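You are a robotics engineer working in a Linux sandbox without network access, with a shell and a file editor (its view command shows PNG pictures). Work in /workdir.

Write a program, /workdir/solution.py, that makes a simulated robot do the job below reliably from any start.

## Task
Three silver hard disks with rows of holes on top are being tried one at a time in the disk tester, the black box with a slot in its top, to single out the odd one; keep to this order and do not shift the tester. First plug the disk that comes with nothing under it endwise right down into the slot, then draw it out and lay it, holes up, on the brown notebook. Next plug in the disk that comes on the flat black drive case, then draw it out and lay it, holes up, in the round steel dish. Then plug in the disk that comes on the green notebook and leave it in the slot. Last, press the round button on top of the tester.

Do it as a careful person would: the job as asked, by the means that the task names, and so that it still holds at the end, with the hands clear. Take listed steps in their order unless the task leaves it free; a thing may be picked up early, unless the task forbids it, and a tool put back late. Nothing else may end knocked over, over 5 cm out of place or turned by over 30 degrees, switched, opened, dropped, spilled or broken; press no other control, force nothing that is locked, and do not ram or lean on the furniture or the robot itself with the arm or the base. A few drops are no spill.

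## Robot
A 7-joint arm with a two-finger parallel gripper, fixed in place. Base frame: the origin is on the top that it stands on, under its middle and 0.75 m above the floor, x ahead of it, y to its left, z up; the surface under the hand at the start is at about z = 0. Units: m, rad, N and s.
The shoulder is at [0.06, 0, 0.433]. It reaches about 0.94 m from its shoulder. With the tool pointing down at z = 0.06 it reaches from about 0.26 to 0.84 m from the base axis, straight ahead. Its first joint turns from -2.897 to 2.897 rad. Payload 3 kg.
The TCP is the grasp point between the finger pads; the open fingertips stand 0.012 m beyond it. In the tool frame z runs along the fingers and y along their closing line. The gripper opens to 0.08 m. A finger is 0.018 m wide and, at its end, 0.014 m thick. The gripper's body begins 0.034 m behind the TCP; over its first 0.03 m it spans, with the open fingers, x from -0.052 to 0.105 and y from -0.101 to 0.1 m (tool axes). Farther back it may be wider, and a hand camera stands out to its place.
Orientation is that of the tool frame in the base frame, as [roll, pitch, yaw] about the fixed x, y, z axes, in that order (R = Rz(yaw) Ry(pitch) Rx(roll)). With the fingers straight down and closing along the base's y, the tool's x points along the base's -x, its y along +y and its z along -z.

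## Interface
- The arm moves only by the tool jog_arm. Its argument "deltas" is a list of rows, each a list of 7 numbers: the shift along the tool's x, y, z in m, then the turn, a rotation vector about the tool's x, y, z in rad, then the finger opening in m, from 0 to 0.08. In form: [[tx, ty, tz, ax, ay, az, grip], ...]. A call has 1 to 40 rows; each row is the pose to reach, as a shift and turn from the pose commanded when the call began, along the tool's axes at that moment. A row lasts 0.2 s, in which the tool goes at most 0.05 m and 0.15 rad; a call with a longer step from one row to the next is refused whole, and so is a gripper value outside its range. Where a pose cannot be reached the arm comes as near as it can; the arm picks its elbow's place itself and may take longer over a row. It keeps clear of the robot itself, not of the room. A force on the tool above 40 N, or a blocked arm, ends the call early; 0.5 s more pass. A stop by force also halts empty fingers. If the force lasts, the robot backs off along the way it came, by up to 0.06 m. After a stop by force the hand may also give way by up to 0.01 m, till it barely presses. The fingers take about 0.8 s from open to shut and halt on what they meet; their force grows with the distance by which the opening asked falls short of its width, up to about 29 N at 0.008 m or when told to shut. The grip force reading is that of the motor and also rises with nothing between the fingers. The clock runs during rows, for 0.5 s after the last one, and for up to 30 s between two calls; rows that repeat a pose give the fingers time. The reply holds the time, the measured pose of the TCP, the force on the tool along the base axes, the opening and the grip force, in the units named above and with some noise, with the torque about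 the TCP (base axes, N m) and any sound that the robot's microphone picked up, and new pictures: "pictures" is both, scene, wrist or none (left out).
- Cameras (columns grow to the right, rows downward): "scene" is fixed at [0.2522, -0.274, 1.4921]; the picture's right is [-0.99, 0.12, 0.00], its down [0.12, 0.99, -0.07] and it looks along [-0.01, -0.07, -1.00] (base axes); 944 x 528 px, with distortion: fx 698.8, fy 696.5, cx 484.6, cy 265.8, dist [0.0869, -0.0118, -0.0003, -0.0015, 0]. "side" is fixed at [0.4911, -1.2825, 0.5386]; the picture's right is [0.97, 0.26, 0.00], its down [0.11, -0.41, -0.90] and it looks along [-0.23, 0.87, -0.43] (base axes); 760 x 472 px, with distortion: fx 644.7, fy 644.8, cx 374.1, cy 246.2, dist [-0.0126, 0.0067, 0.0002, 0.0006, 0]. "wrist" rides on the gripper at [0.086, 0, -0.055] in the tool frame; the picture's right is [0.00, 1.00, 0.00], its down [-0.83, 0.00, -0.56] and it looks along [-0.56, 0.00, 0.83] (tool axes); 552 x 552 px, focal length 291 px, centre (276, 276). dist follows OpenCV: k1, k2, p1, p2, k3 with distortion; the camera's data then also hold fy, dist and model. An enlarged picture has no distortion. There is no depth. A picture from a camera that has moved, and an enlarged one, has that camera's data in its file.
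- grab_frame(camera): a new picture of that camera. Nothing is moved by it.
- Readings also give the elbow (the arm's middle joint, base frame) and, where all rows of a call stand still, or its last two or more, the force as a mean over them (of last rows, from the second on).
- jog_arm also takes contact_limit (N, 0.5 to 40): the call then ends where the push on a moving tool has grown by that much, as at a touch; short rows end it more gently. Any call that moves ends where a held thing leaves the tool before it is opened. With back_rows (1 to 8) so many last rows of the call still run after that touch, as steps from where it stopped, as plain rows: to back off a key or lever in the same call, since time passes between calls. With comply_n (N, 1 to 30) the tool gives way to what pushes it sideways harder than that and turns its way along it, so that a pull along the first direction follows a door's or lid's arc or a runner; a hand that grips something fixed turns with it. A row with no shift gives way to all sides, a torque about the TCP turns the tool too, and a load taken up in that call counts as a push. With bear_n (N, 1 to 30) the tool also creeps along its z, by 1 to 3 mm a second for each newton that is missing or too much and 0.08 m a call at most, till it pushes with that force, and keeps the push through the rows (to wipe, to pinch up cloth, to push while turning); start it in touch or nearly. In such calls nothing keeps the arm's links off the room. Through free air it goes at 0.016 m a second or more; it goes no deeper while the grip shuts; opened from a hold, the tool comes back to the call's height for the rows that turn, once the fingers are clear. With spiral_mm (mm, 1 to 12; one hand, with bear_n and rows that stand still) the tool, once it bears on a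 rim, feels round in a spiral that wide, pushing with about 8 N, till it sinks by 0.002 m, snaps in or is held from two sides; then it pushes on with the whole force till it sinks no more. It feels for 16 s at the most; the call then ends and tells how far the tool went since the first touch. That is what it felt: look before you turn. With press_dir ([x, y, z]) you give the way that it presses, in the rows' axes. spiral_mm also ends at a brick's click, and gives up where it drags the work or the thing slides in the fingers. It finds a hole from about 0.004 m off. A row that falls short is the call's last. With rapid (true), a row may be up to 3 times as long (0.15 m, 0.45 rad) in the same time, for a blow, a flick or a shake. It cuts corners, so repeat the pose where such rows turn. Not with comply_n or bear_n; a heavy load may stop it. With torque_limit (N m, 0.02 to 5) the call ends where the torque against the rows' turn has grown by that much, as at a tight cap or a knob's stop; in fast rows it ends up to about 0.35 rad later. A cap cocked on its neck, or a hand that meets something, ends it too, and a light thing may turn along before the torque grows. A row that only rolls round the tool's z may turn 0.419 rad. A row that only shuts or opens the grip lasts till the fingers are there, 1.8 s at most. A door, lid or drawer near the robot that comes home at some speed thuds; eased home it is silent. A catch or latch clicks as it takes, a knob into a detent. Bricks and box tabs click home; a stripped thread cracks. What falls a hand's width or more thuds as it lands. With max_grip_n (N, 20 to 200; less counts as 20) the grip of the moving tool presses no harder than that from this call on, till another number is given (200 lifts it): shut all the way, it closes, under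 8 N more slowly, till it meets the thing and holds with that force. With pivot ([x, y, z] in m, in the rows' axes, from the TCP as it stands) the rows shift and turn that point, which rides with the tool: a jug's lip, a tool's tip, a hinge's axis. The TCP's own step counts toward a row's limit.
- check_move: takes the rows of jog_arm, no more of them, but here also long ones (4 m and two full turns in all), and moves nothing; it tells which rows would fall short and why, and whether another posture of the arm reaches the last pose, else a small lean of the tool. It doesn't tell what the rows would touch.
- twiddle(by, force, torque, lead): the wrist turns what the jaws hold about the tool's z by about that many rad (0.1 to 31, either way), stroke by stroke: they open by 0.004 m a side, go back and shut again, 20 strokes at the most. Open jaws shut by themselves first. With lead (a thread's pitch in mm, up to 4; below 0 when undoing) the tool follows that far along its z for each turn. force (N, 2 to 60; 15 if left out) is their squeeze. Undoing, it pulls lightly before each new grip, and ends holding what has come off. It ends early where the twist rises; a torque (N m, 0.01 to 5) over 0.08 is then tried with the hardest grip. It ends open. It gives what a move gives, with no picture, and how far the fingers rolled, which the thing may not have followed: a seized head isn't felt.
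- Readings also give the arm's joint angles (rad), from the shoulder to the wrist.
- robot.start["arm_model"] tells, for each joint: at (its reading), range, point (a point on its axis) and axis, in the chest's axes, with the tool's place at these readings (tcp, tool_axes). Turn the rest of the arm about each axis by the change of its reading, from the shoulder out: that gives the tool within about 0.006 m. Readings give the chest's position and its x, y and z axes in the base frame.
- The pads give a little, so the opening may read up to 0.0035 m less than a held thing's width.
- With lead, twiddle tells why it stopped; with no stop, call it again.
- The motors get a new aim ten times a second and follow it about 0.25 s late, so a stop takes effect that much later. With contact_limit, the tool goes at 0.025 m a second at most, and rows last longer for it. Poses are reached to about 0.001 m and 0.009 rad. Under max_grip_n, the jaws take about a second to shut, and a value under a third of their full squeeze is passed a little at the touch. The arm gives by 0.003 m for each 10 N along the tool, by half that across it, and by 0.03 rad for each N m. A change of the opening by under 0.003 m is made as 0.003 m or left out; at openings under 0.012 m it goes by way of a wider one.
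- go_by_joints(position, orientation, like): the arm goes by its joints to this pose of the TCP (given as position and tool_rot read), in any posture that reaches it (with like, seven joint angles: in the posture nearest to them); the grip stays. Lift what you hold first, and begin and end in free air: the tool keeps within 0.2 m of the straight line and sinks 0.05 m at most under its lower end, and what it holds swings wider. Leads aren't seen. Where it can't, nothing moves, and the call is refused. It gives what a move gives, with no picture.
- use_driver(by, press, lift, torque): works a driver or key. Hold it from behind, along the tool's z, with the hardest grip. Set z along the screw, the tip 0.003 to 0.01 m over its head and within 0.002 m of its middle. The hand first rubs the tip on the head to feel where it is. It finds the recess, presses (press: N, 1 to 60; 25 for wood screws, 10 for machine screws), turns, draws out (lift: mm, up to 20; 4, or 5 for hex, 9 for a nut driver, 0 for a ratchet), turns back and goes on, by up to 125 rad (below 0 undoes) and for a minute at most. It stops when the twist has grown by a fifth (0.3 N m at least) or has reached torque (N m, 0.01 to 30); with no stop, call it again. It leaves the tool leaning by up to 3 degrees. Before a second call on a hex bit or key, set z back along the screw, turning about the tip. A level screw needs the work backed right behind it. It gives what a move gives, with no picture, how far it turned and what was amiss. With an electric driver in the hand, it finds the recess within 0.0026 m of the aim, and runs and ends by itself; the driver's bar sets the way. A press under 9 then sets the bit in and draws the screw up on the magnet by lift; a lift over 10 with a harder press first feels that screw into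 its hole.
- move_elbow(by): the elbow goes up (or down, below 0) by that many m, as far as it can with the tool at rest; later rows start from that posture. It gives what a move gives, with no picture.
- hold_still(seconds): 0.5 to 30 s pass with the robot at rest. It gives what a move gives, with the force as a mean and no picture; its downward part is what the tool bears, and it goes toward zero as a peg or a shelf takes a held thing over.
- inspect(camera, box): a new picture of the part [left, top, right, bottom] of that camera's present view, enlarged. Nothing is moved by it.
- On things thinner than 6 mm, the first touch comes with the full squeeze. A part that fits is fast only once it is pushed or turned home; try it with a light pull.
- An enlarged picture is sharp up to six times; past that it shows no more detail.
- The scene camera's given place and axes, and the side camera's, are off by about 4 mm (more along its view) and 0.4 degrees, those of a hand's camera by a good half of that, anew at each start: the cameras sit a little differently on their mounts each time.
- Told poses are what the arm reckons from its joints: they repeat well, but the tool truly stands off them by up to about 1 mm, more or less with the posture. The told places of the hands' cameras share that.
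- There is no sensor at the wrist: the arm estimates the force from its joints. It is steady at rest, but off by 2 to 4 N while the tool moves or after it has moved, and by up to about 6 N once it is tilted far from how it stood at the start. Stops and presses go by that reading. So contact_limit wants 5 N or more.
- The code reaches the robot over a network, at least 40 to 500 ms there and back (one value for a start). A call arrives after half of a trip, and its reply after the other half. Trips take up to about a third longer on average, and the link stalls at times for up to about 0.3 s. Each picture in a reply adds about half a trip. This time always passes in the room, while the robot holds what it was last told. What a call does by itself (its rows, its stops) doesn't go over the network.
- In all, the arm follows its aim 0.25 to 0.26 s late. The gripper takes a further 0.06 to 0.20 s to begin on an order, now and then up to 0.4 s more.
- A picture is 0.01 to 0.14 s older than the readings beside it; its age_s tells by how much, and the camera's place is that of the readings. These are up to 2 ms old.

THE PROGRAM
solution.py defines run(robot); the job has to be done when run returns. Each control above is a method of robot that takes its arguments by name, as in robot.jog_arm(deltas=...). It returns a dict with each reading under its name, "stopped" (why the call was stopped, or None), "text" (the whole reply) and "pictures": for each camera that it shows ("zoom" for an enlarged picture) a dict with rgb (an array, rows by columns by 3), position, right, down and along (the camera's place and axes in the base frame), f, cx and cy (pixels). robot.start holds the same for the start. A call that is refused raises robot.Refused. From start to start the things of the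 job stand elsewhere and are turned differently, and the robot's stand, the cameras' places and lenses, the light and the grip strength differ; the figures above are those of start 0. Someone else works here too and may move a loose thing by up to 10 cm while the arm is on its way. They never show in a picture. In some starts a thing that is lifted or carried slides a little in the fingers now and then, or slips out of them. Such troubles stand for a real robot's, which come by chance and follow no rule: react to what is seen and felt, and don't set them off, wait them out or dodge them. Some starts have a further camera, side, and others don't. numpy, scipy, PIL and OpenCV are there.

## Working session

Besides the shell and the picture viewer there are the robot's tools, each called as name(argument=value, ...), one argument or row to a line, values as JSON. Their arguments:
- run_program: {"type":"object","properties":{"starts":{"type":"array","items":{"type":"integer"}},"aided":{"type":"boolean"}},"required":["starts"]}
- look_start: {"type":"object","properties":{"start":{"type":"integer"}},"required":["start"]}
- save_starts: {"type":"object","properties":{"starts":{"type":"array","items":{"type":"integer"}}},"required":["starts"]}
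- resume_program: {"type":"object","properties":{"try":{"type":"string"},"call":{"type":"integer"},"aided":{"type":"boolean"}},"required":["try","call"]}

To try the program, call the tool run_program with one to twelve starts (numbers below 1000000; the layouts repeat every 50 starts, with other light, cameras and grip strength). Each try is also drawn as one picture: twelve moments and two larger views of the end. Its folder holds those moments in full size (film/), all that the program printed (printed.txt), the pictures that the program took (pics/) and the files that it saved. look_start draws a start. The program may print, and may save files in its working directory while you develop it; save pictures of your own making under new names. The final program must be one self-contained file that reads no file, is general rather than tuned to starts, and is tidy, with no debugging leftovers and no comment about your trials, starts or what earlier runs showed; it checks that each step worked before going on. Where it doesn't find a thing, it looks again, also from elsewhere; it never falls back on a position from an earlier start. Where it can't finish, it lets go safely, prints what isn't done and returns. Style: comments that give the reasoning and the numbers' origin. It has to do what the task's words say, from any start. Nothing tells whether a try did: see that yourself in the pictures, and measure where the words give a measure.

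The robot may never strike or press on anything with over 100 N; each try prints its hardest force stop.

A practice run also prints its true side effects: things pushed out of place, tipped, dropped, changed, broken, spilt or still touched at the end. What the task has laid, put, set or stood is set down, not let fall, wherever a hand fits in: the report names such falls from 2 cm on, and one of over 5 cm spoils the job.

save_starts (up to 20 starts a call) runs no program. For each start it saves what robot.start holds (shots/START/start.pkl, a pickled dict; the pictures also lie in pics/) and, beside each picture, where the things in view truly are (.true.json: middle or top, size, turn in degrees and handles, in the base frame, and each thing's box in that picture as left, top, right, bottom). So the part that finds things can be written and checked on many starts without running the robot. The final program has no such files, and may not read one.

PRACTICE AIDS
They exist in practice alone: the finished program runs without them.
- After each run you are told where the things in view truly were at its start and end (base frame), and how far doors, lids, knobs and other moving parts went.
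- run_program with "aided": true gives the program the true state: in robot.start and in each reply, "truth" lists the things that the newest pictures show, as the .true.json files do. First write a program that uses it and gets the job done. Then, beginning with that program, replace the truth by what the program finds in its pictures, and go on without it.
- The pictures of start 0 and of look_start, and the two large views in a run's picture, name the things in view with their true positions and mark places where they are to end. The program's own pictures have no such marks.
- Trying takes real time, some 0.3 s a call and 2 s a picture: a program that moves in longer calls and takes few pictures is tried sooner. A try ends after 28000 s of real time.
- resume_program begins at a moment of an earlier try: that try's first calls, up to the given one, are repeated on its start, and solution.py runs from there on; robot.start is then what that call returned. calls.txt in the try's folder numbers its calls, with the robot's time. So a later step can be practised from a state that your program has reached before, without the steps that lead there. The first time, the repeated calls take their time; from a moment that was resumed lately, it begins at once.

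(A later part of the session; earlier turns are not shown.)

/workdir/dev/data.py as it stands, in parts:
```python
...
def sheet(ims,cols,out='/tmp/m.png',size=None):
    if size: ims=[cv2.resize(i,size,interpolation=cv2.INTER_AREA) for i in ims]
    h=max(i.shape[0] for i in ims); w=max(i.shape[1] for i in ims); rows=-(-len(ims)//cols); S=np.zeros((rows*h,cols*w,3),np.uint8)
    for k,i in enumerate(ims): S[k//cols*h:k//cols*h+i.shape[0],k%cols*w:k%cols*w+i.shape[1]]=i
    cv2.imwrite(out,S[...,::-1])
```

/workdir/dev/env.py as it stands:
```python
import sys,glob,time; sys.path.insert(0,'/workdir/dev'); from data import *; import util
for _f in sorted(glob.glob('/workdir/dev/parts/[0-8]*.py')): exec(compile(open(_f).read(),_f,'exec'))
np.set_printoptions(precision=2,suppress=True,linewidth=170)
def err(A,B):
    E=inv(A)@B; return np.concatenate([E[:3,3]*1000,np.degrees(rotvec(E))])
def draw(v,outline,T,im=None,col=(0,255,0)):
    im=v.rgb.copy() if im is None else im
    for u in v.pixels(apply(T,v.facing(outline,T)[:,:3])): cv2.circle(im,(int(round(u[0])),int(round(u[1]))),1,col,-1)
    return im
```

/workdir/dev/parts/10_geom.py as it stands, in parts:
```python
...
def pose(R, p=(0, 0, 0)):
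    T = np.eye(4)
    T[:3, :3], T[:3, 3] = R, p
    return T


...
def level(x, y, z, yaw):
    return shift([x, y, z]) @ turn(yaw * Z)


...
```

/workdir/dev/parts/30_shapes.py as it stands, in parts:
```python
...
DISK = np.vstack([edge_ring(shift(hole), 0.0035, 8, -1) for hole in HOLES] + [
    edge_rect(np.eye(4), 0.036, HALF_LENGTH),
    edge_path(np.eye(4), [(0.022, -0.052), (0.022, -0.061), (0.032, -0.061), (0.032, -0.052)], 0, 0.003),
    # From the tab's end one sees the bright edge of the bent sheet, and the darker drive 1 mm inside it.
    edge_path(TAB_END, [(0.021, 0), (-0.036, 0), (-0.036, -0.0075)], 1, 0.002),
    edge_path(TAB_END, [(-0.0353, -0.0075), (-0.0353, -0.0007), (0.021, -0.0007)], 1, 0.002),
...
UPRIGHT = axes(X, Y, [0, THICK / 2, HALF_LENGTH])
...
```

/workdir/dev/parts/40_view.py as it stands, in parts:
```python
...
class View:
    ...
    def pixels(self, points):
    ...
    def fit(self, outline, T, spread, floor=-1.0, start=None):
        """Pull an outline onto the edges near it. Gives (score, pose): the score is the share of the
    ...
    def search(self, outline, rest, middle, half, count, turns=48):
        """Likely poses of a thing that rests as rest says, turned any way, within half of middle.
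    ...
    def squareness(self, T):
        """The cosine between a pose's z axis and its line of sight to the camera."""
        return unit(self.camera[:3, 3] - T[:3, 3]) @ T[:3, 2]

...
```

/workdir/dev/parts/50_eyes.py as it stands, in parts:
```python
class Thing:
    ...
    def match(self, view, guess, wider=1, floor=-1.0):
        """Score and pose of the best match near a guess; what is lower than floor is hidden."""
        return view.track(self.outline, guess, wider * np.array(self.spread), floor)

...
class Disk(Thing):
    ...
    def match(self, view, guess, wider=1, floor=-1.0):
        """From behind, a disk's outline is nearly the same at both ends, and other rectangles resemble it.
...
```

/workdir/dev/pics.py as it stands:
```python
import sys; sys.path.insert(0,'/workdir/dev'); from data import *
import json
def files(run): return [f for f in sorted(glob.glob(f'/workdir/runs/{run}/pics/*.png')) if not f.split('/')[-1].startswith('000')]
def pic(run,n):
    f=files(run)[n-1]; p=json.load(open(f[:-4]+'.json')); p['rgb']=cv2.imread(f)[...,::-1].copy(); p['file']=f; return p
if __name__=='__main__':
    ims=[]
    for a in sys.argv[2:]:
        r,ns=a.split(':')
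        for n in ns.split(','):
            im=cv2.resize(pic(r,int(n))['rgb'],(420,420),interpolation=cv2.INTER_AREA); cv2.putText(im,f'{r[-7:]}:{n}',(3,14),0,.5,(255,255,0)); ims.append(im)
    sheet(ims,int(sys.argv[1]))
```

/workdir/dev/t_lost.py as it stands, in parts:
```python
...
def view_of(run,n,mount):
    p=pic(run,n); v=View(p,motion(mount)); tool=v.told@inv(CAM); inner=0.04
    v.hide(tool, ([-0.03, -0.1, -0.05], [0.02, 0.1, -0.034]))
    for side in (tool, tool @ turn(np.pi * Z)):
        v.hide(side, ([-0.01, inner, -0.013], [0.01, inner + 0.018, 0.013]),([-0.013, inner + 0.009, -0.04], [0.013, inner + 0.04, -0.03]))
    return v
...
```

run_program(
  starts=[20,21,22,23,24,25,26,27],
  aided=true,
)

```text
start 20: the program ran to its end; ended at 509 s after 368 calls; force stops 0; side effects: none; picture: runs/039_start20/film.png
truly, at the start (base frame, m): spare disk middle [0.244, -0.18, 0.005], turned 45.0 degrees; disk tester bay top [0.658, 0.092, 0.02], turned -45.0 degrees; brown notebook middle [0.282, -0.006, 0.004], turned -153.0 degrees; spare disk middle [0.35, -0.286, 0.021], turned 45.0 degrees; steel parts dish middle [0.791, -0.147, 0.021], turned 89.0 degrees; spare disk middle [0.47, -0.406, 0.012], turned 45.0 degrees; test button middle [0.66, 0.045, 0.055], slid to -0.0 (shut 0.0, open 0.002); laptop battery middle [0.545, -0.232, 0.009], turned -40.0 degrees; external drive middle [0.354, -0.283, 0.008], turned -45.0 degrees; brown notebook cover middle [0.282, -0.006, 0.008], turned to -0.0 degrees (shut 0.0, open 180.0); disk tester middle [0.651, 0.085, 0.028], turned -45.0 degrees; sponge middle [0.785, 0.163, 0.339]; black power adapter middle [0.507, 0.224, 0.039], turned -45.0 degrees; paint brush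 middle [0.686, 0.262, 0.331], turned 41.0 degrees; disk tester cord middle [0.584, 0.196, 0.031]; green notebook cover middle [0.467, -0.424, 0.007], turned to -0.0 degrees (shut 0.0, open 180.0)
truly, at the end (base frame, m): spare disk middle [0.284, -0.008, 0.013], turned 117.0 degrees; disk tester bay top [0.658, 0.092, 0.02], turned -45.0 degrees; brown notebook middle [0.282, -0.007, 0.004], turned -153.0 degrees; spare disk middle [0.788, -0.147, 0.027], turned 0.0 degrees; steel parts dish middle [0.791, -0.148, 0.021], turned 88.0 degrees; spare disk middle [0.659, 0.092, 0.076], turned -132.0 degrees; test button middle [0.66, 0.045, 0.055], slid to -0.0 (shut 0.0, open 0.002); disk tester middle [0.651, 0.085, 0.028], turned -45.0 degrees; disk tester cord middle [0.584, 0.195, 0.031]; laptop battery middle [0.545, -0.232, 0.009], turned -40.0 degrees; black power adapter middle [0.507, 0.224, 0.039], turned -45.0 degrees; power strip middle [0.503, 0.221, 0.021], turned -45.0 degrees; power strip switch middle [0.568, 0.286, 0.045], turned to -12.0 degrees (shut -12.0, open 12.0); small white plug middle [0.399, 0.215, 0.004], turned 109.0 degrees; brown notebook cover middle [0.281, -0.007, 0.008], turned to -0.0 degrees (shut 0.0, open 180.0); sponge middle [0.785, 0.163, 0.339]
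truly, parts that move: test button slides from 0 (shut) to 2 (open) mm: -0 at the start, -0 to 1.2 on the way, -0 at the end; brown notebook cover turns from 0 (shut) to 180 (open) degrees: -0 at the start, -0 to -0 on the way, -0 at the end; green notebook cover turns from 0 (shut) to 180 (open) degrees: -0 at the start, -0 to -0 on the way, -0 at the end; speaker volume knob turns from 0 (shut) to 270 (open) degrees: 0 at the start, 0 to 0 on the way, 0 at the end; power strip switch turns from -12 (shut) to 12 (open) degrees: -12 at the start, -12 to -12 on the way, -12 at the end; top blue drawer tower drawer slides from 0 (shut) to 304 (open) mm: 0 at the start, 0 to 0 on the way, 0 at the end; bottom left parts cabinet drawer slides from 0 (shut) to 125 (open) mm: 0 at the start, 0 to 0 on the way, 0 at the end
The job is done.

start 21: the program ran to its end; ended at 577 s after 339 calls; force stops 0; side effects: none; picture: runs/039_start21/film.png
truly, at the start (base frame, m): spare disk middle [0.279, -0.216, 0.005], turned 45.0 degrees; disk tester bay top [0.693, 0.057, 0.02], turned -45.0 degrees; brown notebook middle [0.339, -0.054, 0.004], turned -179.0 degrees; spare disk middle [0.386, -0.322, 0.021], turned 45.0 degrees; steel parts dish middle [0.8, -0.126, 0.021], turned 98.0 degrees; spare disk middle [0.506, -0.442, 0.012], turned 45.0 degrees; test button middle [0.695, 0.009, 0.055], slid to -0.0 (shut 0.0, open 0.002); external drive middle [0.389, -0.318, 0.008], turned -45.0 degrees; laptop battery middle [0.58, -0.268, 0.009], turned -40.0 degrees; green notebook cover middle [0.503, -0.46, 0.007], turned to -0.0 degrees (shut 0.0, open 180.0); green notebook middle [0.502, -0.459, 0.003], turned -45.0 degrees; brown notebook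 cover middle [0.339, -0.054, 0.008], turned to -0.0 degrees (shut 0.0, open 180.0)
truly, at the end (base frame, m): spare disk middle [0.34, -0.056, 0.013], turned 91.0 degrees; disk tester bay top [0.693, 0.057, 0.02], turned -45.0 degrees; brown notebook middle [0.339, -0.054, 0.004], turned -179.0 degrees; spare disk middle [0.797, -0.127, 0.028], turned 0.0 degrees; steel parts dish middle [0.8, -0.126, 0.021], turned 98.0 degrees; spare disk middle [0.695, 0.057, 0.076], turned -132.0 degrees; test button middle [0.695, 0.01, 0.055], slid to -0.0 (shut 0.0, open 0.002); disk tester middle [0.686, 0.05, 0.028], turned -45.0 degrees; disk tester cord middle [0.619, 0.16, 0.031]; laptop battery middle [0.58, -0.268, 0.009], turned -40.0 degrees; black power adapter middle [0.542, 0.189, 0.039], turned -45.0 degrees; power strip middle [0.539, 0.185, 0.021], turned -45.0 degrees; brown notebook cover middle [0.338, -0.054, 0.008], turned to -0.0 degrees (shut 0.0, open 180.0); small white plug middle [0.435, 0.18, 0.004], turned 109.0 degrees; black micro plug middle [0.472, 0.241, 0.004], turned -137.0 degrees; sponge middle [0.82, 0.128, 0.339]
truly, parts that move: test button slides from 0 (shut) to 2 (open) mm: -0 at the start, -0 to 1 on the way, -0 at the end; green notebook cover turns from 0 (shut) to 180 (open) degrees: -0 at the start, -0 to -0 on the way, -0 at the end; brown notebook cover turns from 0 (shut) to 180 (open) degrees: -0 at the start, -0 to -0 on the way, -0 at the end; speaker volume knob turns from 0 (shut) to 270 (open) degrees: 0 at the start, 0 to 0 on the way, 0 at the end; bottom left parts cabinet drawer slides from 0 (shut) to 125 (open) mm: 0 at the start, 0 to 0 on the way, 0 at the end
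Trouble: the disk slipped out of the fingers.
Trouble: the second disk is not seen in the fingers.
The job is done.

start 22: the program ran to its end; ended at 569 s after 334 calls; force stops 0; side effects: none; picture: runs/039_start22/film.png
truly, at the start (base frame, m): spare disk middle [0.279, -0.216, 0.005], turned 45.0 degrees; disk tester bay top [0.693, 0.057, 0.02], turned -45.0 degrees; brown notebook middle [0.389, -0.007, 0.004], turned -56.0 degrees; spare disk middle [0.386, -0.322, 0.021], turned 45.0 degrees; steel parts dish middle [0.798, -0.088, 0.021], turned -11.0 degrees; spare disk middle [0.506, -0.442, 0.012], turned 45.0 degrees; test button middle [0.695, 0.009, 0.055], slid to -0.0 (shut 0.0, open 0.002); external drive middle [0.389, -0.318, 0.008], turned -45.0 degrees; laptop battery middle [0.58, -0.268, 0.009], turned -40.0 degrees; green notebook cover middle [0.503, -0.46, 0.007], turned to -0.0 degrees (shut 0.0, open 180.0); green notebook middle [0.502, -0.459, 0.003], turned -45.0 degrees; brown notebook cover middle [0.389, -0.007, 0.008], turned to -0.0 degrees (shut 0.0, open 180.0)
truly, at the end (base frame, m): spare disk middle [0.386, -0.008, 0.013], turned 33.0 degrees; disk tester bay top [0.693, 0.057, 0.02], turned -45.0 degrees; brown notebook middle [0.388, -0.006, 0.004], turned -56.0 degrees; spare disk middle [0.795, -0.092, 0.026], turned 58.0 degrees; steel parts dish middle [0.798, -0.09, 0.021], turned -13.0 degrees; spare disk middle [0.695, 0.057, 0.076], turned -132.0 degrees; test button middle [0.695, 0.01, 0.055], slid to -0.0 (shut 0.0, open 0.002); disk tester middle [0.686, 0.05, 0.028], turned -45.0 degrees; disk tester cord middle [0.619, 0.16, 0.031]; laptop battery middle [0.58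, -0.268, 0.009], turned -40.0 degrees; black power adapter middle [0.542, 0.189, 0.039], turned -45.0 degrees; power strip middle [0.539, 0.185, 0.021], turned -45.0 degrees; brown notebook cover middle [0.389, -0.007, 0.008], turned to -0.0 degrees (shut 0.0, open 180.0); power strip switch middle [0.603, 0.25, 0.045], turned to -12.0 degrees (shut -12.0, open 12.0); small white plug middle [0.435, 0.18, 0.004], turned 109.0 degrees; sponge middle [0.82, 0.128, 0.339]
truly, parts that move: test button slides from 0 (shut) to 2 (open) mm: -0 at the start, -0 to 1.1 on the way, -0 at the end; green notebook cover turns from 0 (shut) to 180 (open) degrees: -0 at the start, -0 to -0 on the way, -0 at the end; brown notebook cover turns from 0 (shut) to 180 (open) degrees: -0 at the start, -0 to -0 on the way, -0 at the end; power strip switch turns from -12 (shut) to 12 (open) degrees: -12 at the start, -12 to -12 on the way, -12 at the end
The job is done.

start 23: the program ran to its end; ended at 693 s after 473 calls; force stops 0; side effects: none; picture: runs/039_start23/film.png
truly, at the start (base frame, m): spare disk middle [0.045, -0.35, 0.005], turned 0.0 degrees; disk tester bay top [0.53, -0.45, 0.02], turned -90.0 degrees; brown notebook middle [0.13, -0.209, 0.004], turned 100.0 degrees; spare disk middle [0.045, -0.5, 0.021], turned 0.0 degrees; steel parts dish middle [0.56, -0.648, 0.021], turned 135.0 degrees; spare disk middle [0.045, -0.67, 0.012], turned 0.0 degrees; test button middle [0.498, -0.485, 0.055], slid to -0.0 (shut 0.0, open 0.002); disk tester middle [0.52, -0.45, 0.028], turned -90.0 degrees; laptop battery middle [0.22, -0.6, 0.009], turned -85.0 degrees; disk tester cord middle [0.551, -0.325, 0.031]; black power adapter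 middle [0.517, -0.25, 0.039], turned -90.0 degrees; power strip middle [0.512, -0.25, 0.021], turned -90.0 degrees; sponge middle [0.67, -0.49, 0.339]; paint brush middle [0.67, -0.35, 0.331], turned -4.0 degrees; small white plug middle [0.434, -0.181, 0.004], turned 64.0 degrees; usb stick middle [0.62, -0.21, 0.328], turned -30.0 degrees
truly, at the end (base frame, m): spare disk middle [0.131, -0.211, 0.013], turned 130.0 degrees; disk tester bay top [0.53, -0.451, 0.02], turned -90.0 degrees; brown notebook middle [0.13, -0.209, 0.004], turned 100.0 degrees; spare disk middle [0.559, -0.646, 0.028], turned -60.0 degrees; steel parts dish middle [0.56, -0.648, 0.021], turned 135.0 degrees; spare disk middle [0.531, -0.452, 0.076], turned -178.0 degrees; test button middle [0.498, -0.485, 0.055], slid to -0.0 (shut 0.0, open 0.002); disk tester middle [0.52, -0.45, 0.028], turned -90.0 degrees; disk tester cord middle [0.551, -0.325, 0.031]; laptop battery middle [0.22, -0.6, 0.009], turned -85.0 degrees; black power adapter middle [0.517, -0.25, 0.039], turned -90.0 degrees; power strip middle [0.512, -0.25, 0.021], turned -90.0 degrees; power strip switch middle [0.604, -0.25, 0.045], turned to -12.0 degrees (shut -12.0, open 12.0); small white plug middle [0.434, -0.181, 0.004], turned 64.0 degrees; sponge middle [0.67, -0.49, 0.339]; black micro plug middle [0.504, -0.164, 0.004], turned 177.0 degrees
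truly, parts that move: test button slides from 0 (shut) to 2 (open) mm: -0 at the start, -0 to 1 on the way, -0 at the end; speaker volume knob turns from 0 (shut) to 270 (open) degrees: 0 at the start, 0 to 0 on the way, 0 at the end; brown notebook cover turns from 0 (shut) to 180 (open) degrees: -0 at the start, -0 to -0 on the way, -0 at the end; green notebook cover turns from 0 (shut) to 180 (open) degrees: -0 at the start, -0 to -0 on the way, -0 at the end; power strip switch turns from -12 (shut) to 12 (open) degrees: -12 at the start, -12 to -12 on the way, -12 at the end; bottom left parts cabinet drawer slides from 0 (shut) to 125 (open) mm: 0 at the start, 0 to 0 on the way, 0 at the end
Trouble: the disk slipped out of the fingers.
Trouble: the disk slipped out of the fingers.
Trouble: the disk slipped out of the fingers.
Trouble: the second disk has slid too far to clear the tester.
Trouble: the disk sticks in the slot.
Trouble: the arm was stopped on its way.
The job is done.

start 24: the program ran to its end; ended at 622 s after 401 calls; force stops 0; side effects: none; picture: runs/039_start24/film.png
truly, at the start (base frame, m): spare disk middle [0.35, 0.045, 0.005], turned 90.0 degrees; disk tester bay top [0.45, 0.53, 0.02], turned 0.0 degrees; brown notebook middle [0.283, 0.211, 0.004], turned 36.0 degrees; spare disk middle [0.5, 0.045, 0.021], turned 90.0 degrees; steel parts dish middle [0.648, 0.432, 0.021], turned -51.0 degrees; spare disk middle [0.67, 0.045, 0.012], turned 90.0 degrees; test button middle [0.485, 0.498, 0.055], slid to -0.0 (shut 0.0, open 0.002); external drive middle [0.5, 0.05, 0.008], turned 0.0 degrees; laptop battery middle [0.6, 0.22, 0.009], turned 5.0 degrees; green notebook cover middle [0.68,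 0.03, 0.007], turned to -0.0 degrees (shut 0.0, open 180.0); green notebook middle [0.68, 0.03, 0.003], turned 0.0 degrees; brown notebook cover middle [0.283, 0.211, 0.008], turned to -0.0 degrees (shut 0.0, open 180.0)
truly, at the end (base frame, m): spare disk middle [0.286, 0.21, 0.013], turned 126.0 degrees; disk tester bay top [0.45, 0.531, 0.02], turned 0.0 degrees; brown notebook middle [0.283, 0.211, 0.004], turned 36.0 degrees; spare disk middle [0.646, 0.433, 0.027], turned 0.0 degrees; steel parts dish middle [0.649, 0.433, 0.021], turned -52.0 degrees; spare disk middle [0.451, 0.531, 0.076], turned -87.0 degrees; test button middle [0.485, 0.498, 0.055], slid to -0.0 (shut 0.0, open 0.002); disk tester middle [0.45, 0.52, 0.028], turned 0.0 degrees; disk tester cord middle [0.325, 0.551, 0.031]; laptop battery middle [0.6, 0.22, 0.009], turned 5.0 degrees; black power adapter middle [0.25, 0.517, 0.039], turned 0.0 degrees; power strip middle [0.25, 0.512, 0.021], turned 0.0 degrees; power strip switch middle [0.25, 0.604, 0.045], turned to -12.0 degrees (shut -12.0, open 12.0); brown notebook cover middle [0.283, 0.211, 0.008], turned to -0.0 degrees (shut 0.0, open 180.0); small white plug middle [0.181, 0.434, 0.004], turned 154.0 degrees; sponge middle [0.49, 0.67, 0.339]
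truly, parts that move: test button slides from 0 (shut) to 2 (open) mm: -0 at the start, -0 to 1.1 on the way, -0 at the end; green notebook cover turns from 0 (shut) to 180 (open) degrees: -0 at the start, -0 to -0 on the way, -0 at the end; brown notebook cover turns from 0 (shut) to 180 (open) degrees: -0 at the start, -0 to -0 on the way, -0 at the end; power strip switch turns from -12 (shut) to 12 (open) degrees: -12 at the start, -12 to -12 on the way, -12 at the end; speaker volume knob turns from 0 (shut) to 270 (open) degrees: 0 at the start, 0 to 0 on the way, 0 at the end
Trouble: the disk slipped out of the fingers.
Trouble: the disk slipped out of the fingers.
Trouble: the disk slipped out of the fingers.
Trouble: the disk slipped out of the fingers.
The job is done.

start 25: the program ran to its end; ended at 756 s after 435 calls; force stops 0; side effects: none; picture: runs/039_start25/film.png
truly, at the start (base frame, m): spare disk middle [0.35, 0.045, 0.005], turned 90.0 degrees; disk tester bay top [0.45, 0.53, 0.02], turned 0.0 degrees; brown notebook middle [0.197, 0.138, 0.004], turned 46.0 degrees; spare disk middle [0.5, 0.045, 0.021], turned 90.0 degrees; steel parts dish middle [0.693, 0.478, 0.021], turned -131.0 degrees; spare disk middle [0.67, 0.045, 0.012], turned 90.0 degrees; test button middle [0.485, 0.498, 0.055], slid to -0.0 (shut 0.0, open 0.002); usb stick middle [0.21, 0.62, 0.328], turned 60.0 degrees; speaker volume knob middle [0.1, 0.534, 0.222], turned to 0.0 degrees (shut 0.0, open 270.0); paint brush middle [0.35, 0.67, 0.331], turned 86.0 degrees; usb stick middle [0.25, 0.7, 0.328], turned 100.0 degrees; pliers middle [0.118, 0.67, 0.331], turned 80.0 degrees; black power adapter middle [0.25, 0.517, 0.039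], turned 0.0 degrees; power strip middle [0.25, 0.512, 0.021], turned 0.0 degrees; sponge middle [0.49, 0.67, 0.339]; disk tester cord middle [0.325, 0.551, 0.031]
truly, at the end (base frame, m): spare disk middle [0.2, 0.136, 0.013], turned -164.0 degrees; disk tester bay top [0.45, 0.53, 0.02], turned 0.0 degrees; brown notebook middle [0.197, 0.137, 0.004], turned 46.0 degrees; spare disk middle [0.689, 0.478, 0.028], turned 1.0 degrees; steel parts dish middle [0.692, 0.478, 0.021], turned -130.0 degrees; spare disk middle [0.451, 0.532, 0.076], turned -87.0 degrees; test button middle [0.485, 0.498, 0.055], slid to -0.0 (shut 0.0, open 0.002); disk tester middle [0.45, 0.52, 0.028], turned 0.0 degrees; disk tester cord middle [0.325, 0.551, 0.031]; laptop battery middle [0.6, 0.22, 0.009], turned 5.0 degrees; black power adapter middle [0.25, 0.517, 0.039], turned 0.0 degrees; power strip middle [0.25, 0.512, 0.021], turned 0.0 degrees; power strip switch middle [0.25, 0.604, 0.045], turned to -12.0 degrees (shut -12.0, open 12.0); small white plug middle [0.181, 0.434, 0.004], turned 154.0 degrees; sponge middle [0.49, 0.67, 0.339]; black micro plug middle [0.164, 0.504, 0.004], turned -92.0 degrees
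truly, parts that move: test button slides from 0 (shut) to 2 (open) mm: -0 at the start, -0 to 1.1 on the way, -0 at the end; speaker volume knob turns from 0 (shut) to 270 (open) degrees: 0 at the start, 0 to 0 on the way, 0 at the end; brown notebook cover turns from 0 (shut) to 180 (open) degrees: -0 at the start, -0 to -0 on the way, -0 at the end; green notebook cover turns from 0 (shut) to 180 (open) degrees: -0 at the start, -0 to -0 on the way, -0 at the end; power strip switch turns from -12 (shut) to 12 (open) degrees: -12 at the start, -12 to -12 on the way, -12 at the end; top blue drawer tower drawer slides from 0 (shut) to 304 (open) mm: 0 at the start, 0 to 0 on the way, 0 at the end
Trouble: the first disk is not where it was.
Trouble: the first disk is not where it was.
Trouble: the first disk is not where it was.
The job is done.

start 26: the program ran to its end; ended at 545 s after 328 calls; force stops 0; side effects: none; picture: runs/039_start26/film.png
truly, at the start (base frame, m): spare disk middle [0.279, -0.216, 0.005], turned 45.0 degrees; disk tester bay top [0.693, 0.057, 0.02], turned -45.0 degrees; brown notebook middle [0.309, -0.042, 0.004], turned -112.0 degrees; spare disk middle [0.386, -0.322, 0.021], turned 45.0 degrees; steel parts dish middle [0.738, -0.146, 0.021], turned 115.0 degrees; spare disk middle [0.506, -0.442, 0.012], turned 45.0 degrees; test button middle [0.695, 0.009, 0.055], slid to -0.0 (shut 0.0, open 0.002); black power adapter middle [0.542, 0.189, 0.039], turned -45.0 degrees; disk tester cord middle [0.619, 0.16, 0.031]; disk tester middle [0.686, 0.05, 0.028], turned -45.0 degrees; usb stick middle [0.587, 0.29, 0.328], turned 15.0 degrees; power strip middle [0.539, 0.185, 0.021], turned -45.0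 degrees; paint brush middle [0.721, 0.227, 0.331], turned 41.0 degrees; speaker volume knob middle [0.448, 0.307, 0.222], turned to 0.0 degrees (shut 0.0, open 270.0); small white plug middle [0.435, 0.18, 0.004], turned 109.0 degrees; power strip switch middle [0.603, 0.25, 0.045], turned to -12.0 degrees (shut -12.0, open 12.0)
truly, at the end (base frame, m): spare disk middle [0.31, -0.043, 0.013], turned 158.0 degrees; disk tester bay top [0.693, 0.057, 0.02], turned -45.0 degrees; brown notebook middle [0.309, -0.042, 0.004], turned -112.0 degrees; spare disk middle [0.736, -0.143, 0.028], turned -60.0 degrees; steel parts dish middle [0.738, -0.146, 0.021], turned 115.0 degrees; spare disk middle [0.695, 0.057, 0.076], turned -132.0 degrees; test button middle [0.695, 0.009, 0.055], slid to -0.0 (shut 0.0, open 0.002); disk tester middle [0.686, 0.05, 0.028], turned -45.0 degrees; disk tester cord middle [0.619, 0.16, 0.031]; laptop battery middle [0.58, -0.268, 0.009], turned -40.0 degrees; black power adapter middle [0.542, 0.189, 0.039], turned -45.0 degrees; power strip middle [0.539, 0.185, 0.021], turned -45.0 degrees; power strip switch middle [0.603, 0.25, 0.045], turned to -12.0 degrees (shut -12.0, open 12.0); small white plug middle [0.435, 0.18, 0.004], turned 109.0 degrees; brown notebook cover middle [0.308, -0.043, 0.008], turned to -0.0 degrees (shut 0.0, open 180.0); black micro plug middle [0.472, 0.241, 0.004], turned -137.0 degrees
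truly, parts that move: test button slides from 0 (shut) to 2 (open) mm: -0 at the start, -0 to 1 on the way, -0 at the end; speaker volume knob turns from 0 (shut) to 270 (open) degrees: 0 at the start, 0 to 0 on the way, 0 at the end; power strip switch turns from -12 (shut) to 12 (open) degrees: -12 at the start, -12 to -12 on the way, -12 at the end; brown notebook cover turns from 0 (shut) to 180 (open) degrees: -0 at the start, -0 to -0 on the way, -0 at the end; green notebook cover turns from 0 (shut) to 180 (open) degrees: -0 at the start, -0 to -0 on the way, -0 at the end
The job is done.

start 27: the program ran to its end; ended at 492 s after 335 calls; force stops 0; side effects: none; picture: runs/039_start27/film.png
truly, at the start (base frame, m): spare disk middle [0.279, -0.216, 0.005], turned 45.0 degrees; disk tester bay top [0.693, 0.057, 0.02], turned -45.0 degrees; brown notebook middle [0.362, -0.045, 0.004], turned 51.0 degrees; spare disk middle [0.386, -0.322, 0.021], turned 45.0 degrees; steel parts dish middle [0.808, -0.123, 0.021], turned 111.0 degrees; spare disk middle [0.506, -0.442, 0.012], turned 45.0 degrees; test button middle [0.695, 0.009, 0.055], slid to -0.0 (shut 0.0, open 0.002); external drive middle [0.389, -0.318, 0.008], turned -45.0 degrees; laptop battery middle [0.58, -0.268, 0.009], turned -40.0 degrees; brown notebook cover middle [0.362, -0.045, 0.008], turned to -0.0 degrees (shut 0.0, open 180.0); green notebook cover middle [0.503, -0.46, 0.007], turned to -0.0 degrees (shut 0.0, open 180.0); green notebook middle [0.502, -0.459, 0.003], turned -45.0 degrees
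truly, at the end (base frame, m): spare disk middle [0.364, -0.047, 0.013], turned 141.0 degrees; disk tester bay top [0.693, 0.057, 0.02], turned -45.0 degrees; brown notebook middle [0.363, -0.045, 0.004], turned 51.0 degrees; spare disk middle [0.804, -0.122, 0.026], turned -2.0 degrees; steel parts dish middle [0.807, -0.123, 0.021], turned 110.0 degrees; spare disk middle [0.695, 0.057, 0.076], turned -132.0 degrees; test button middle [0.695, 0.01, 0.055], slid to -0.0 (shut 0.0, open 0.002); disk tester middle [0.686, 0.05, 0.028], turned -45.0 degrees; disk tester cord middle [0.619, 0.16, 0.031]; laptop battery middle [0.58, -0.268, 0.009], turned -40.0 degrees; black power adapter middle [0.542, 0.189, 0.039], turned -45.0 degrees; power strip middle [0.539, 0.185, 0.021], turned -45.0 degrees; brown notebook cover middle [0.363, -0.044, 0.008], turned to -0.0 degrees (shut 0.0, open 180.0); power strip switch middle [0.603, 0.25, 0.045], turned to -12.0 degrees (shut -12.0, open 12.0); small white plug middle [0.435, 0.18, 0.004], turned 109.0 degrees; sponge middle [0.82, 0.128, 0.339]
truly, parts that move: test button slides from 0 (shut) to 2 (open) mm: -0 at the start, -0 to 1 on the way, -0 at the end; brown notebook cover turns from 0 (shut) to 180 (open) degrees: -0 at the start, -0 to -0 on the way, -0 at the end; green notebook cover turns from 0 (shut) to 180 (open) degrees: -0 at the start, -0 to -0 on the way, -0 at the end; speaker volume knob turns from 0 (shut) to 270 (open) degrees: 0 at the start, 0 to 0 on the way, 0 at the end; power strip switch turns from -12 (shut) to 12 (open) degrees: -12 at the start, -12 to -12 on the way, -12 at the end
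The job is done.
```

```bash
cd /workdir; cat > dev/ctx.sh <<'E'
#!/bin/bash
# ctx.sh run pattern before after
grep -a -m${5:-1} -B$3 -A$4 -E "$2" /workdir/runs/$1/log.txt | sed -E 's/ +/ /g; s/; the commanded pose.*one//; s/the (first|second|third) disk/\1/g; s/q \[[^]]*\]//; s/(pic [0-9]+) \[[0-9., ]*(, [0-9.]+, [0-9.]+, [0-9.]+)\] ->/\1 [..\2]/' | cut -c1-${W:-150}
E
chmod +x dev/ctx.sh; dev/ctx.sh 039_start21 "not seen in the fingers" 6 14; echo; dev/ctx.sh 039_start23 "slid too far" 5 34; echo; dev/ctx.sh 039_start25 "not where it was" 7 46
```

```text
[153 250] lower False left 0.3 F 0.4
[154 250] sight second pic 50 0.97 moved 0.5 at [ 52.3 -480.2 27.1] err [-0.7 1.7 -0.9] tilt 0.0/0
[157 254] look pic 51 0.97 in hand [-0. -1.1 1.4] [-0.2 0.2 0.3] err [-0.3 1.6 -1.3] tilt 0.1/0
[157 254] put_aside
[163 268] travel [ -31.4 -271.4 145.4]  gap 87 carry Ymin -471 Xmax 80 zmax 171
[163 268] set_down
[164 268] TROUBLE in look : second is not seen in the fingers pic 52 scores [0.3, 0.38, 0.37, 0.44]
[164 268] recover
[164 268] put_aside
[165 273] >> go_by_joints the held thing left the tool []
[165 273] TROUBLE in travel : the disk slipped out of the fingers pic 52 scores [0.3, 0.38, 0.37, 0.44]
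[168 277] search second wrist pic 53 [.., 0.54, 0.49, 0.39] [(0.93, [484.0, -100.0, 51.0], 'err [ 0.2 2.2 -0.1] tilt 89.2/90')]
[168 277] sight second pic 53 moved 66.2 at [ -34.7 -260.6 53. ] err [ 0.1 2.1 -0. ] tilt 90.0/90
[168 277] plug second
[168 277] pick second
[168 277] grip [1]
[172 290] travel [ -35.1 -252.5 151.7]  gap 105 
[173 290] search second wrist pic 54 [.., 0.64, 0.75, 0.65] []
[173 290] sight second pic 54 moved 0.2 at [ -34.6 -260.6 53. ] err [ 0.2 2. -0. ] tilt 90.0/90
[175 295] sight second pic 55 0.77 moved 0.3 at [ -34.8 -260.7 53. ] err [-0.1 2.1 -0. ] tilt 90.0/90
[177 300] lower False left -0.1 F 2.0

[290 429] grip [1]
[291 429] sight second pic 84 0.91 moved 0.1 at [ 1.2 4.3 70.4] err [-0.2 0.5 -2.6] tilt 90.0/90
[294 433] look pic 85 0.90 in hand [-0.5 0.4 0.8] [-0. -0.1 0.8] err [-0.9 0.1 -2.5] tilt 89.8/90
[294 433] put_aside
[296 436] look pic 86 0.91 in hand [-0.6 0.4 1. ] [-0. -0.1 0.8] err [-0.3 -0.1 -2.3] tilt 89.8/90
[296 436] TROUBLE in travel : second has slid too far to clear the tester pic 86 scores []
[296 436] recover
[296 436] put_aside
[297 436] look pic 87 0.91 in hand [-0.6 0.4 1. ] [-0. -0.1 0.8] err [-0.3 -0.1 -2.3] tilt 89.8/90
[297 436] TROUBLE in travel : second has slid too far to clear the tester pic 87 scores []
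[299 443] lower True left 103.0 F 4.6
[304 451] travel [ 26.8 -125.8 143.4]  gap 95 
[305 451] sight second pic 88 0.78 moved 8.0 at [ 2.1 8.6 78.4] err [ 1. -0.7 1.3] tilt 89.1/95
[305 451] lay second the dish
[305 451] lies_on False 195.8 z 44.4 lean 89.1
[305 451] pick second
[305 451] grip [1]
[309 458] travel [ 4.2 0. 144.8]  gap 12 
[310 458] sight second pic 89 0.77 moved 7.9 at [ 2. 6.3 75.3] err [ 0.1 0.5 -1.4] tilt 93.7/93
[312 459] sight second pic 90 0.84 moved 1.4 at [ 2.5 5.7 75.2] err [-0.5 0. -1.5] tilt 93.2/93
[316 465] >> jog_arm stopped in row 8: the arm was blocked []
[317 466] lower False left 1.1 F 1.0
[318 466] sight second pic 91 0.88 moved 4.3 at [ 1.9 3.8 74.3] err [-0.6 -0.4 -2.6] tilt 91.1/92
[320 469] >> jog_arm stopped in row 3: the arm was blocked (forearm on something outside) []
[320 469] TROUBLE in pick : the disk sticks in the slot pic 91 scores []
[320 469] recover
[320 469] put_aside
[321 472] >> jog_arm stopped in row 2: the arm was blocked (forearm on something outside) []
[321 472] TROUBLE in travel : the disk sticks in the slot pic 91 scores []
[322 472] >> jog_arm stopped in row 3: the arm was blocked []
[323 474] lower True left 103.1 F 3.4
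[325 476] >> jog_arm stopped in row 2: the arm was blocked []
[325 476] TROUBLE in recover : the arm was stopped on its way pic 91 scores []
[325 476] recover
[330 484] travel [ 26.8 -126.2 143.8]  gap 96 
[331 484] sight second pic 92 0.79 moved 7.7 at [ 2.2 3.5 76.8] err [-0.2 0. -0.5] tilt 87.3/89
[331 484] lay second the dish
[331 484] lies_on False 196.4 z 42.8 lean 87.3
[331 484] pick second
[331 484] grip [1]

[ 49 63] lower False left -0.1 F -1.2
[ 50 65] lower True left 7.8 F -0.5
[ 51 65] look pic 22 0.91 in hand [-2.7 -0.9 2.5] [ 0.1 -0.7 -0.4] err [0.2 2.8 0.2] tilt 90.6/90
[ 52 67] pick first
[ 52 67] grip [1]
[ 57 76] travel [ -49.9 -316.4 151.7]  gap 147 
[ 58 76] search first wrist pic 23 [.., 0.6, 0.58, 0.59] []
[ 58 76] TROUBLE in sight : first is not where it was pic 23 scores []
[ 58 76] recover
[ 61 83] search first wrist pic 24 [.., 0.58, 0.49, 0.57] []
[ 61 83] TROUBLE in sight : first is not where it was pic 24 scores []
[ 61 83] find first
[ 62 88] travel [ -49.6 -299.6 167.6]  gap 118 
[ 63 88] search first wrist pic 25 [.., 0.73, 0.77, 0.48] [(0.77, [484.0, 70.0, 36.0], 'err [-16.7 29.1 9.4] tilt 16.2/0 <<<')]
[ 63 88] plug first
[ 63 88] pick first
[ 63 88] grip []
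[ 64 95] travel [ 46. -438.6 168.4]  gap 144 
[ 65 95] search first wrist pic 26 [.., 0.59, 0.58, 0.54] []
[ 65 95] TROUBLE in sight : first is not where it was pic 26 scores []
[ 65 95] recover
[ 67 101] search first wrist pic 27 [.., 0.53, 0.58, 0.63] []
[ 67 101] TROUBLE in sight : first is not where it was pic 27 scores []
[ 67 101] find first
[ 68 108] travel [ 46. -438.5 168.4]  gap 144 
[ 69 108] search first wrist pic 28 [.., 0.59, 0.54, 0.54] []
[ 72 119] travel [ 97.2 -572.1 144. ]  gap 96 
[ 73 119] search first wrist pic 29 [.., 0.57, 0.18, 0.65] []
[ 76 132] travel [ 97.2 -349.1 143.8]  gap 77 
[ 77 132] search first wrist pic 30 [.., 0.65, 0.76, 0.59] [(0.75, [513.0, 75.0, 51.0], 'err [13.4 33.6 24.1] tilt 18.0/0 <<<')]
[ 77 132] plug first
[ 77 132] pick first
[ 77 132] grip [0]
[ 79 142] travel [ 50.8 -429.1 121.4]  gap 89 
[ 80 142] search first wrist pic 31 [.., 0.6, 0.62, 0.5] []
[ 80 142] TROUBLE in sight : first is not where it was pic 31 scores []
[ 80 142] recover
[ 83 150] search first wrist pic 32 [.., 0.66, 0.63, 0.56] []
[ 83 150] TROUBLE in sight : first is not where it was pic 32 scores []
[ 83 150] find first
[ 84 156] travel [ 61.5 -429.5 168. ]  gap 145 
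[ 85 156] search first wrist pic 33 [.., 0.61, 0.6, 0.58] []
[ 87 165] travel [ 61.2 -547. 180.7]  gap 163 
[ 88 165] search first wrist pic 34 [.., 0.65, 0.64, 0.63] []
[ 90 176] travel [ 153.3 -455.2 180.3]  gap 152 
[ 91 176] search first wrist pic 35 [.., 0.48, 0.48, 0.45] []
[ 96 190] travel [ 61.7 -325.9 144.3]  gap 79 
[ 97 190] search first wrist pic 36 [.., 0.69, 0.67, 0.71] []
[100 202] travel [ -3.3 -566.2 143.8]  gap 96 
[101 202] search first wrist pic 37 [.., 0.84, 0.69, 0.37] []
[108 202] search first scene pic 44 [.., 0.41, 0.41, 0.42] []
[114 223] travel [-484.2 -201.5 361.9]  gap 91 
[121 223] search first scene pic 51 [.., 0.41, 0.41, 0.39] []
[128 223] search first side pic 58 [.., 0.5, 0.63, 0.63] []
```

```bash
cd /workdir; python3 dev/pics.py 4 039_start25:22,23,25,26,30,31,37 039_start23:86; grep -a -n "search first\|sight first" runs/039_start25/log.txt | sed -n '22,30p' | sed -E 's/ +/ /g' | cut -c1-200;  grep -a -n "search the first" runs/039_start25/log.txt | tail -4 | sed -E 's/ +/ /g; s/\[[0-9., ]*\] ->//' | cut -c1-200
```

```text
103:[155 302] search the first disk wrist pic 77  []
105:[158 314] search the first disk wrist pic 78  [(0.72, [402.0, 202.0, 50.0], 'err [ 1.3 0.3 -1.5] tilt 88.7/90')]
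110:[162 326] search the first disk wrist pic 79  []
112:[164 332] search the first disk wrist pic 80  []
```

View /tmp/m.png

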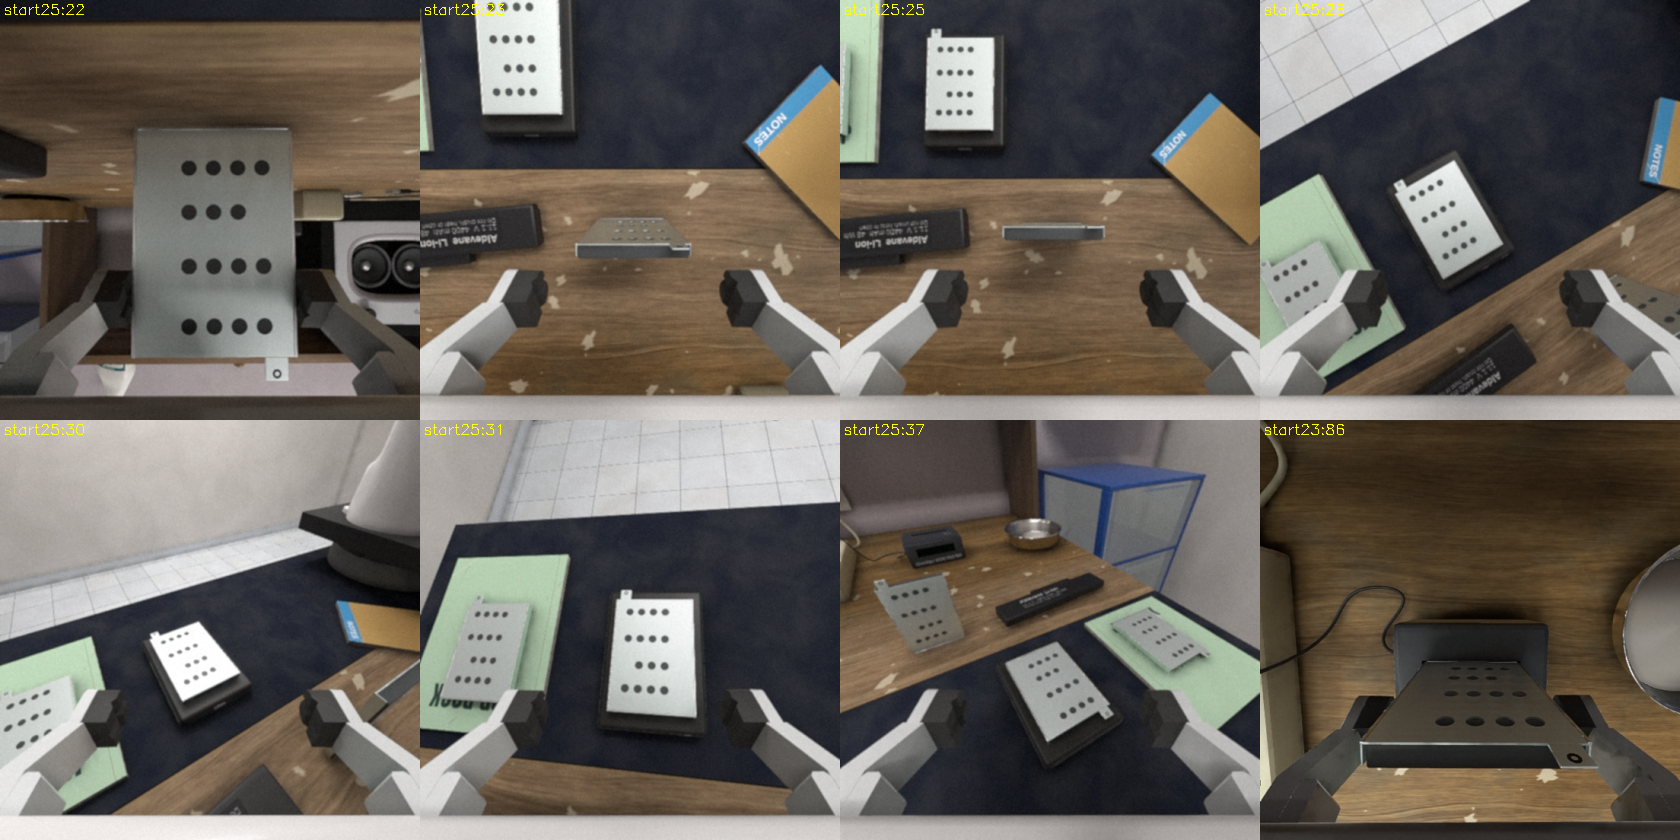

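```bash
cd /workdir; grep -a "TROUBLE in sight" runs/039_start25/log.txt | head -1; cat > /tmp/t3.py <<'E'
import sys; sys.argv=['x']; __name__='m'; exec(open('/workdir/dev/t_lost.py').read()); import re
def mount_of(run):
    m=re.search(r'mount \d+ \[(.*?)\] \[(.*?)\]',open(f'/workdir/runs/{run}/log.txt').read()); return np.r_[np.array(m[1].split(),float)/1000,np.radians(np.array(m[2].split(','),float))]
run='039_start25'; M=mount_of(run); d=Disk('d'); ims=[]
P=level(0.4015,0.2015,0,np.pi)@UPRIGHT
for n in (23,25,37,78,79,80):
    v=view_of(run,n,M); s,T=d.match(v,P); print(n,round(s,2),err(P,T),round(v.squareness(T),2))
    if n in(23,79,80):
        im=draw(v,DISK,T); c=v.pixels(T[:3,3]).astype(int); ims.append(cv2.resize(im[c[1]-90:c[1]+60,c[0]-110:c[0]+110],None,fx=2.5,fy=2.5))
sheet(ims,3)
E
OMP_NUM_THREADS=1 python3 /tmp/t3.py; echo; for r in runs/03[79]_start*; do echo -n "$r: "; grep -a -A4 "grip \[1\]" $r/log.txt | grep -a -A2 "travel" | grep -a -E "sight|search" | sed -E 's/.*pic [0-9]+ +\[?([0-9.]*).*/\1/' | tr '\n' ' '; echo; done | cut -c1-150
```

```text
[ 58    76]    TROUBLE in sight : the first disk is not where it was pic 23 scores []
23 0.36 [-10.72   4.25   6.5   -4.18  -0.24  -7.68] 0.05
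25 0.53 [-0.38  1.17 -2.77  4.06 -0.08  0.5 ] 0.08
37 0.69 [-0.35  2.15 -7.11  1.64  0.62  0.3 ] 0.85
78 0.72 [-0.75  1.12 -5.26  1.14  1.56  0.14] 0.82
79 0.38 [-3.78 -1.25  6.62 -5.99 -0.44 -1.17] 0.04
80 0.35 [ 1.62  1.19  9.77 -5.25  1.18 -1.4 ] 0.07

runs/037_start14: 0.04  0.44  0.45  
runs/037_start15: 0.71 0.77 0.0  0.70 0.80 0.0  0.72 0.76 
runs/037_start16: 0.95  0.93  0.0  
runs/037_start17: 0.58  0.44  0.0  
runs/037_start18: 0.46  0.43  0.0  
runs/037_start19: 0.31  0.0  0.59  
runs/039_start20: 0.28  0.48  0.0  
runs/039_start21: 0.12  0.07  0.52  
runs/039_start22: 0.59  0.51  0.0  
runs/039_start23: 0.57  0.71  0.47  0.73 0.79 0.77 0.84 0.83 0.80 0.0  
runs/039_start24: 0.38  0.12  0.01  0.72 0.72 0.48  0.48  
runs/039_start25: 0.51  0.61  0.36  0.6  
runs/039_start26: 0.55  0.52  0.41  
runs/039_start27: 0.4  0.58  0.46  
```

View /tmp/m.png

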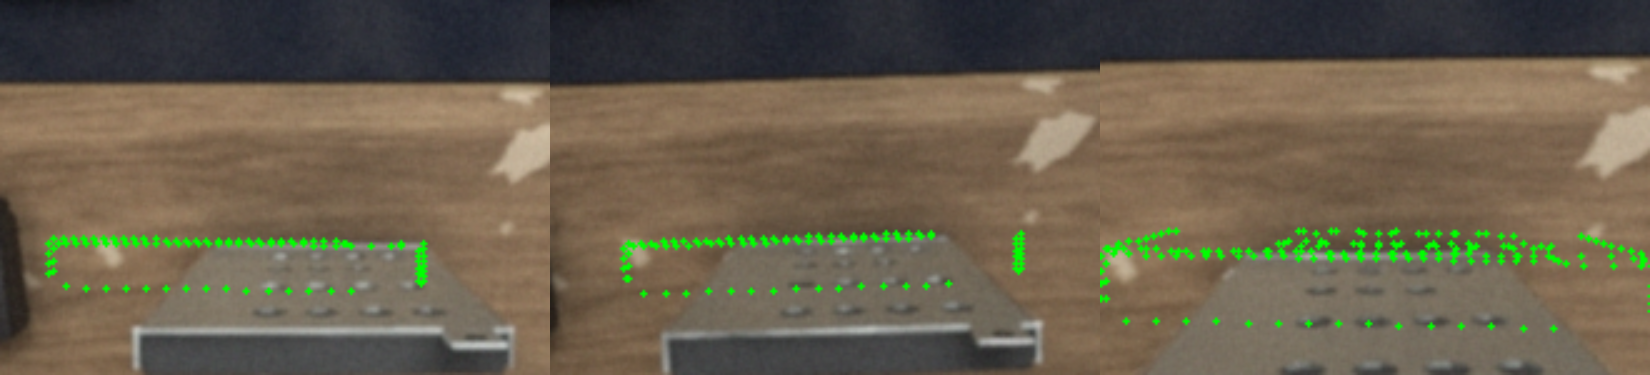

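```bash
cd /workdir; cat >> /tmp/t3.py <<'E'
ims=[]
for n in (23,79,80):
    v=view_of(run,n,M); s,T=v.fit(DISK,P,d.spread); print('fit',n,round(s,2),err(P,T),round(v.squareness(T),2), 'dist',np.linalg.norm(v.camera[:3,3]-T[:3,3]).round(3))
    im=draw(v,DISK,P); c=v.pixels(P[:3,3]).astype(int); ims.append(cv2.resize(im[c[1]-60:c[1]+90,c[0]-110:c[0]+110],None,fx=2.5,fy=2.5))
sheet(ims,3)
E
OMP_NUM_THREADS=1 python3 /tmp/t3.py | grep fit; sed -n '110,114p' runs/039_start25/log.txt | cut -c1-250; python3 - <<'E'
import re,glob
for f in sorted(glob.glob('/workdir/runs/03[79]_start*/log.txt')):
    L=open(f,errors='replace').read().splitlines(); o=[]
    for i,l in enumerate(L):
        if 'grip [1]' in l and 'travel' in L[i+1]:
            m=re.search(r'search .* pic \d+ +\[([\d.]+),(.*?)\]',L[i+2]) or re.search(r'sight .* pic \d+ ([\d.]+)',L[i+2])
            if m: o.append(m[1]+('s' if 'search' in L[i+2] else ''))
    print(f.split('/')[-2],*o)
E
```

```text
fit 23 0.24 [ 0.64  5.11 -1.05 -2.14  0.89  0.04] 0.12 dist 0.19
fit 79 0.24 [ 1.84  1.32 -0.98 -0.29  1.38 -1.69] 0.17 dist 0.187
fit 80 0.28 [ 0.53  2.01 -0.82 -0.48 -0.09 -0.98] 0.22 dist 0.148
[162   326]    search the first disk wrist pic 79 [0.61, 0.51, 0.49, 0.54, 0.59, 0.43, 0.53, 0.49, 0.52, 0.53, 0.56, 0.66, 0.61, 0.51] -> []
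[162   326]    sight the first disk pic 79  moved 2.9 at [ -50.3 -327.2   53. ] err [-0.2  1.  -0. ] tilt 90.0/90
[164   332]    search the first disk wrist pic 80 [0.55, 0.64, 0.66, 0.5, 0.5, 0.49, 0.52, 0.62, 0.64, 0.65, 0.63, 0.57, 0.53, 0.54] -> []
[164   332]    sight the first disk pic 80  moved 0.4 at [ -50.1 -326.9   53. ] err [ 0.   1.3 -0. ] tilt 90.0/90
[166   341]    lower False left -0.2 F 0.8
037_start14 0.04s 0.44s 0.45s
037_start15 0.71 0.0s 0.70 0.0s 0.72
037_start16 0.95s 0.93s 0.0s
037_start17 0.58s 0.44s 0.0s
037_start18 0.46s 0.43s 0.0s
037_start19 0.31s 0.0s 0.59s
039_start20 0.28s 0.48s 0.0s
039_start21 0.12s 0.07s 0.52s
039_start22 0.59s 0.51s 0.0s
039_start23 0.57s 0.71s 0.47s 0.73 0.77 0.83 0.0s
039_start24 0.38s 0.12s 0.01s 0.72 0.48s 0.48s
039_start25 0.51s 0.61s 0.36s 0.6s
039_start26 0.55s 0.52s 0.41s
039_start27 0.4s 0.58s 0.46s
```

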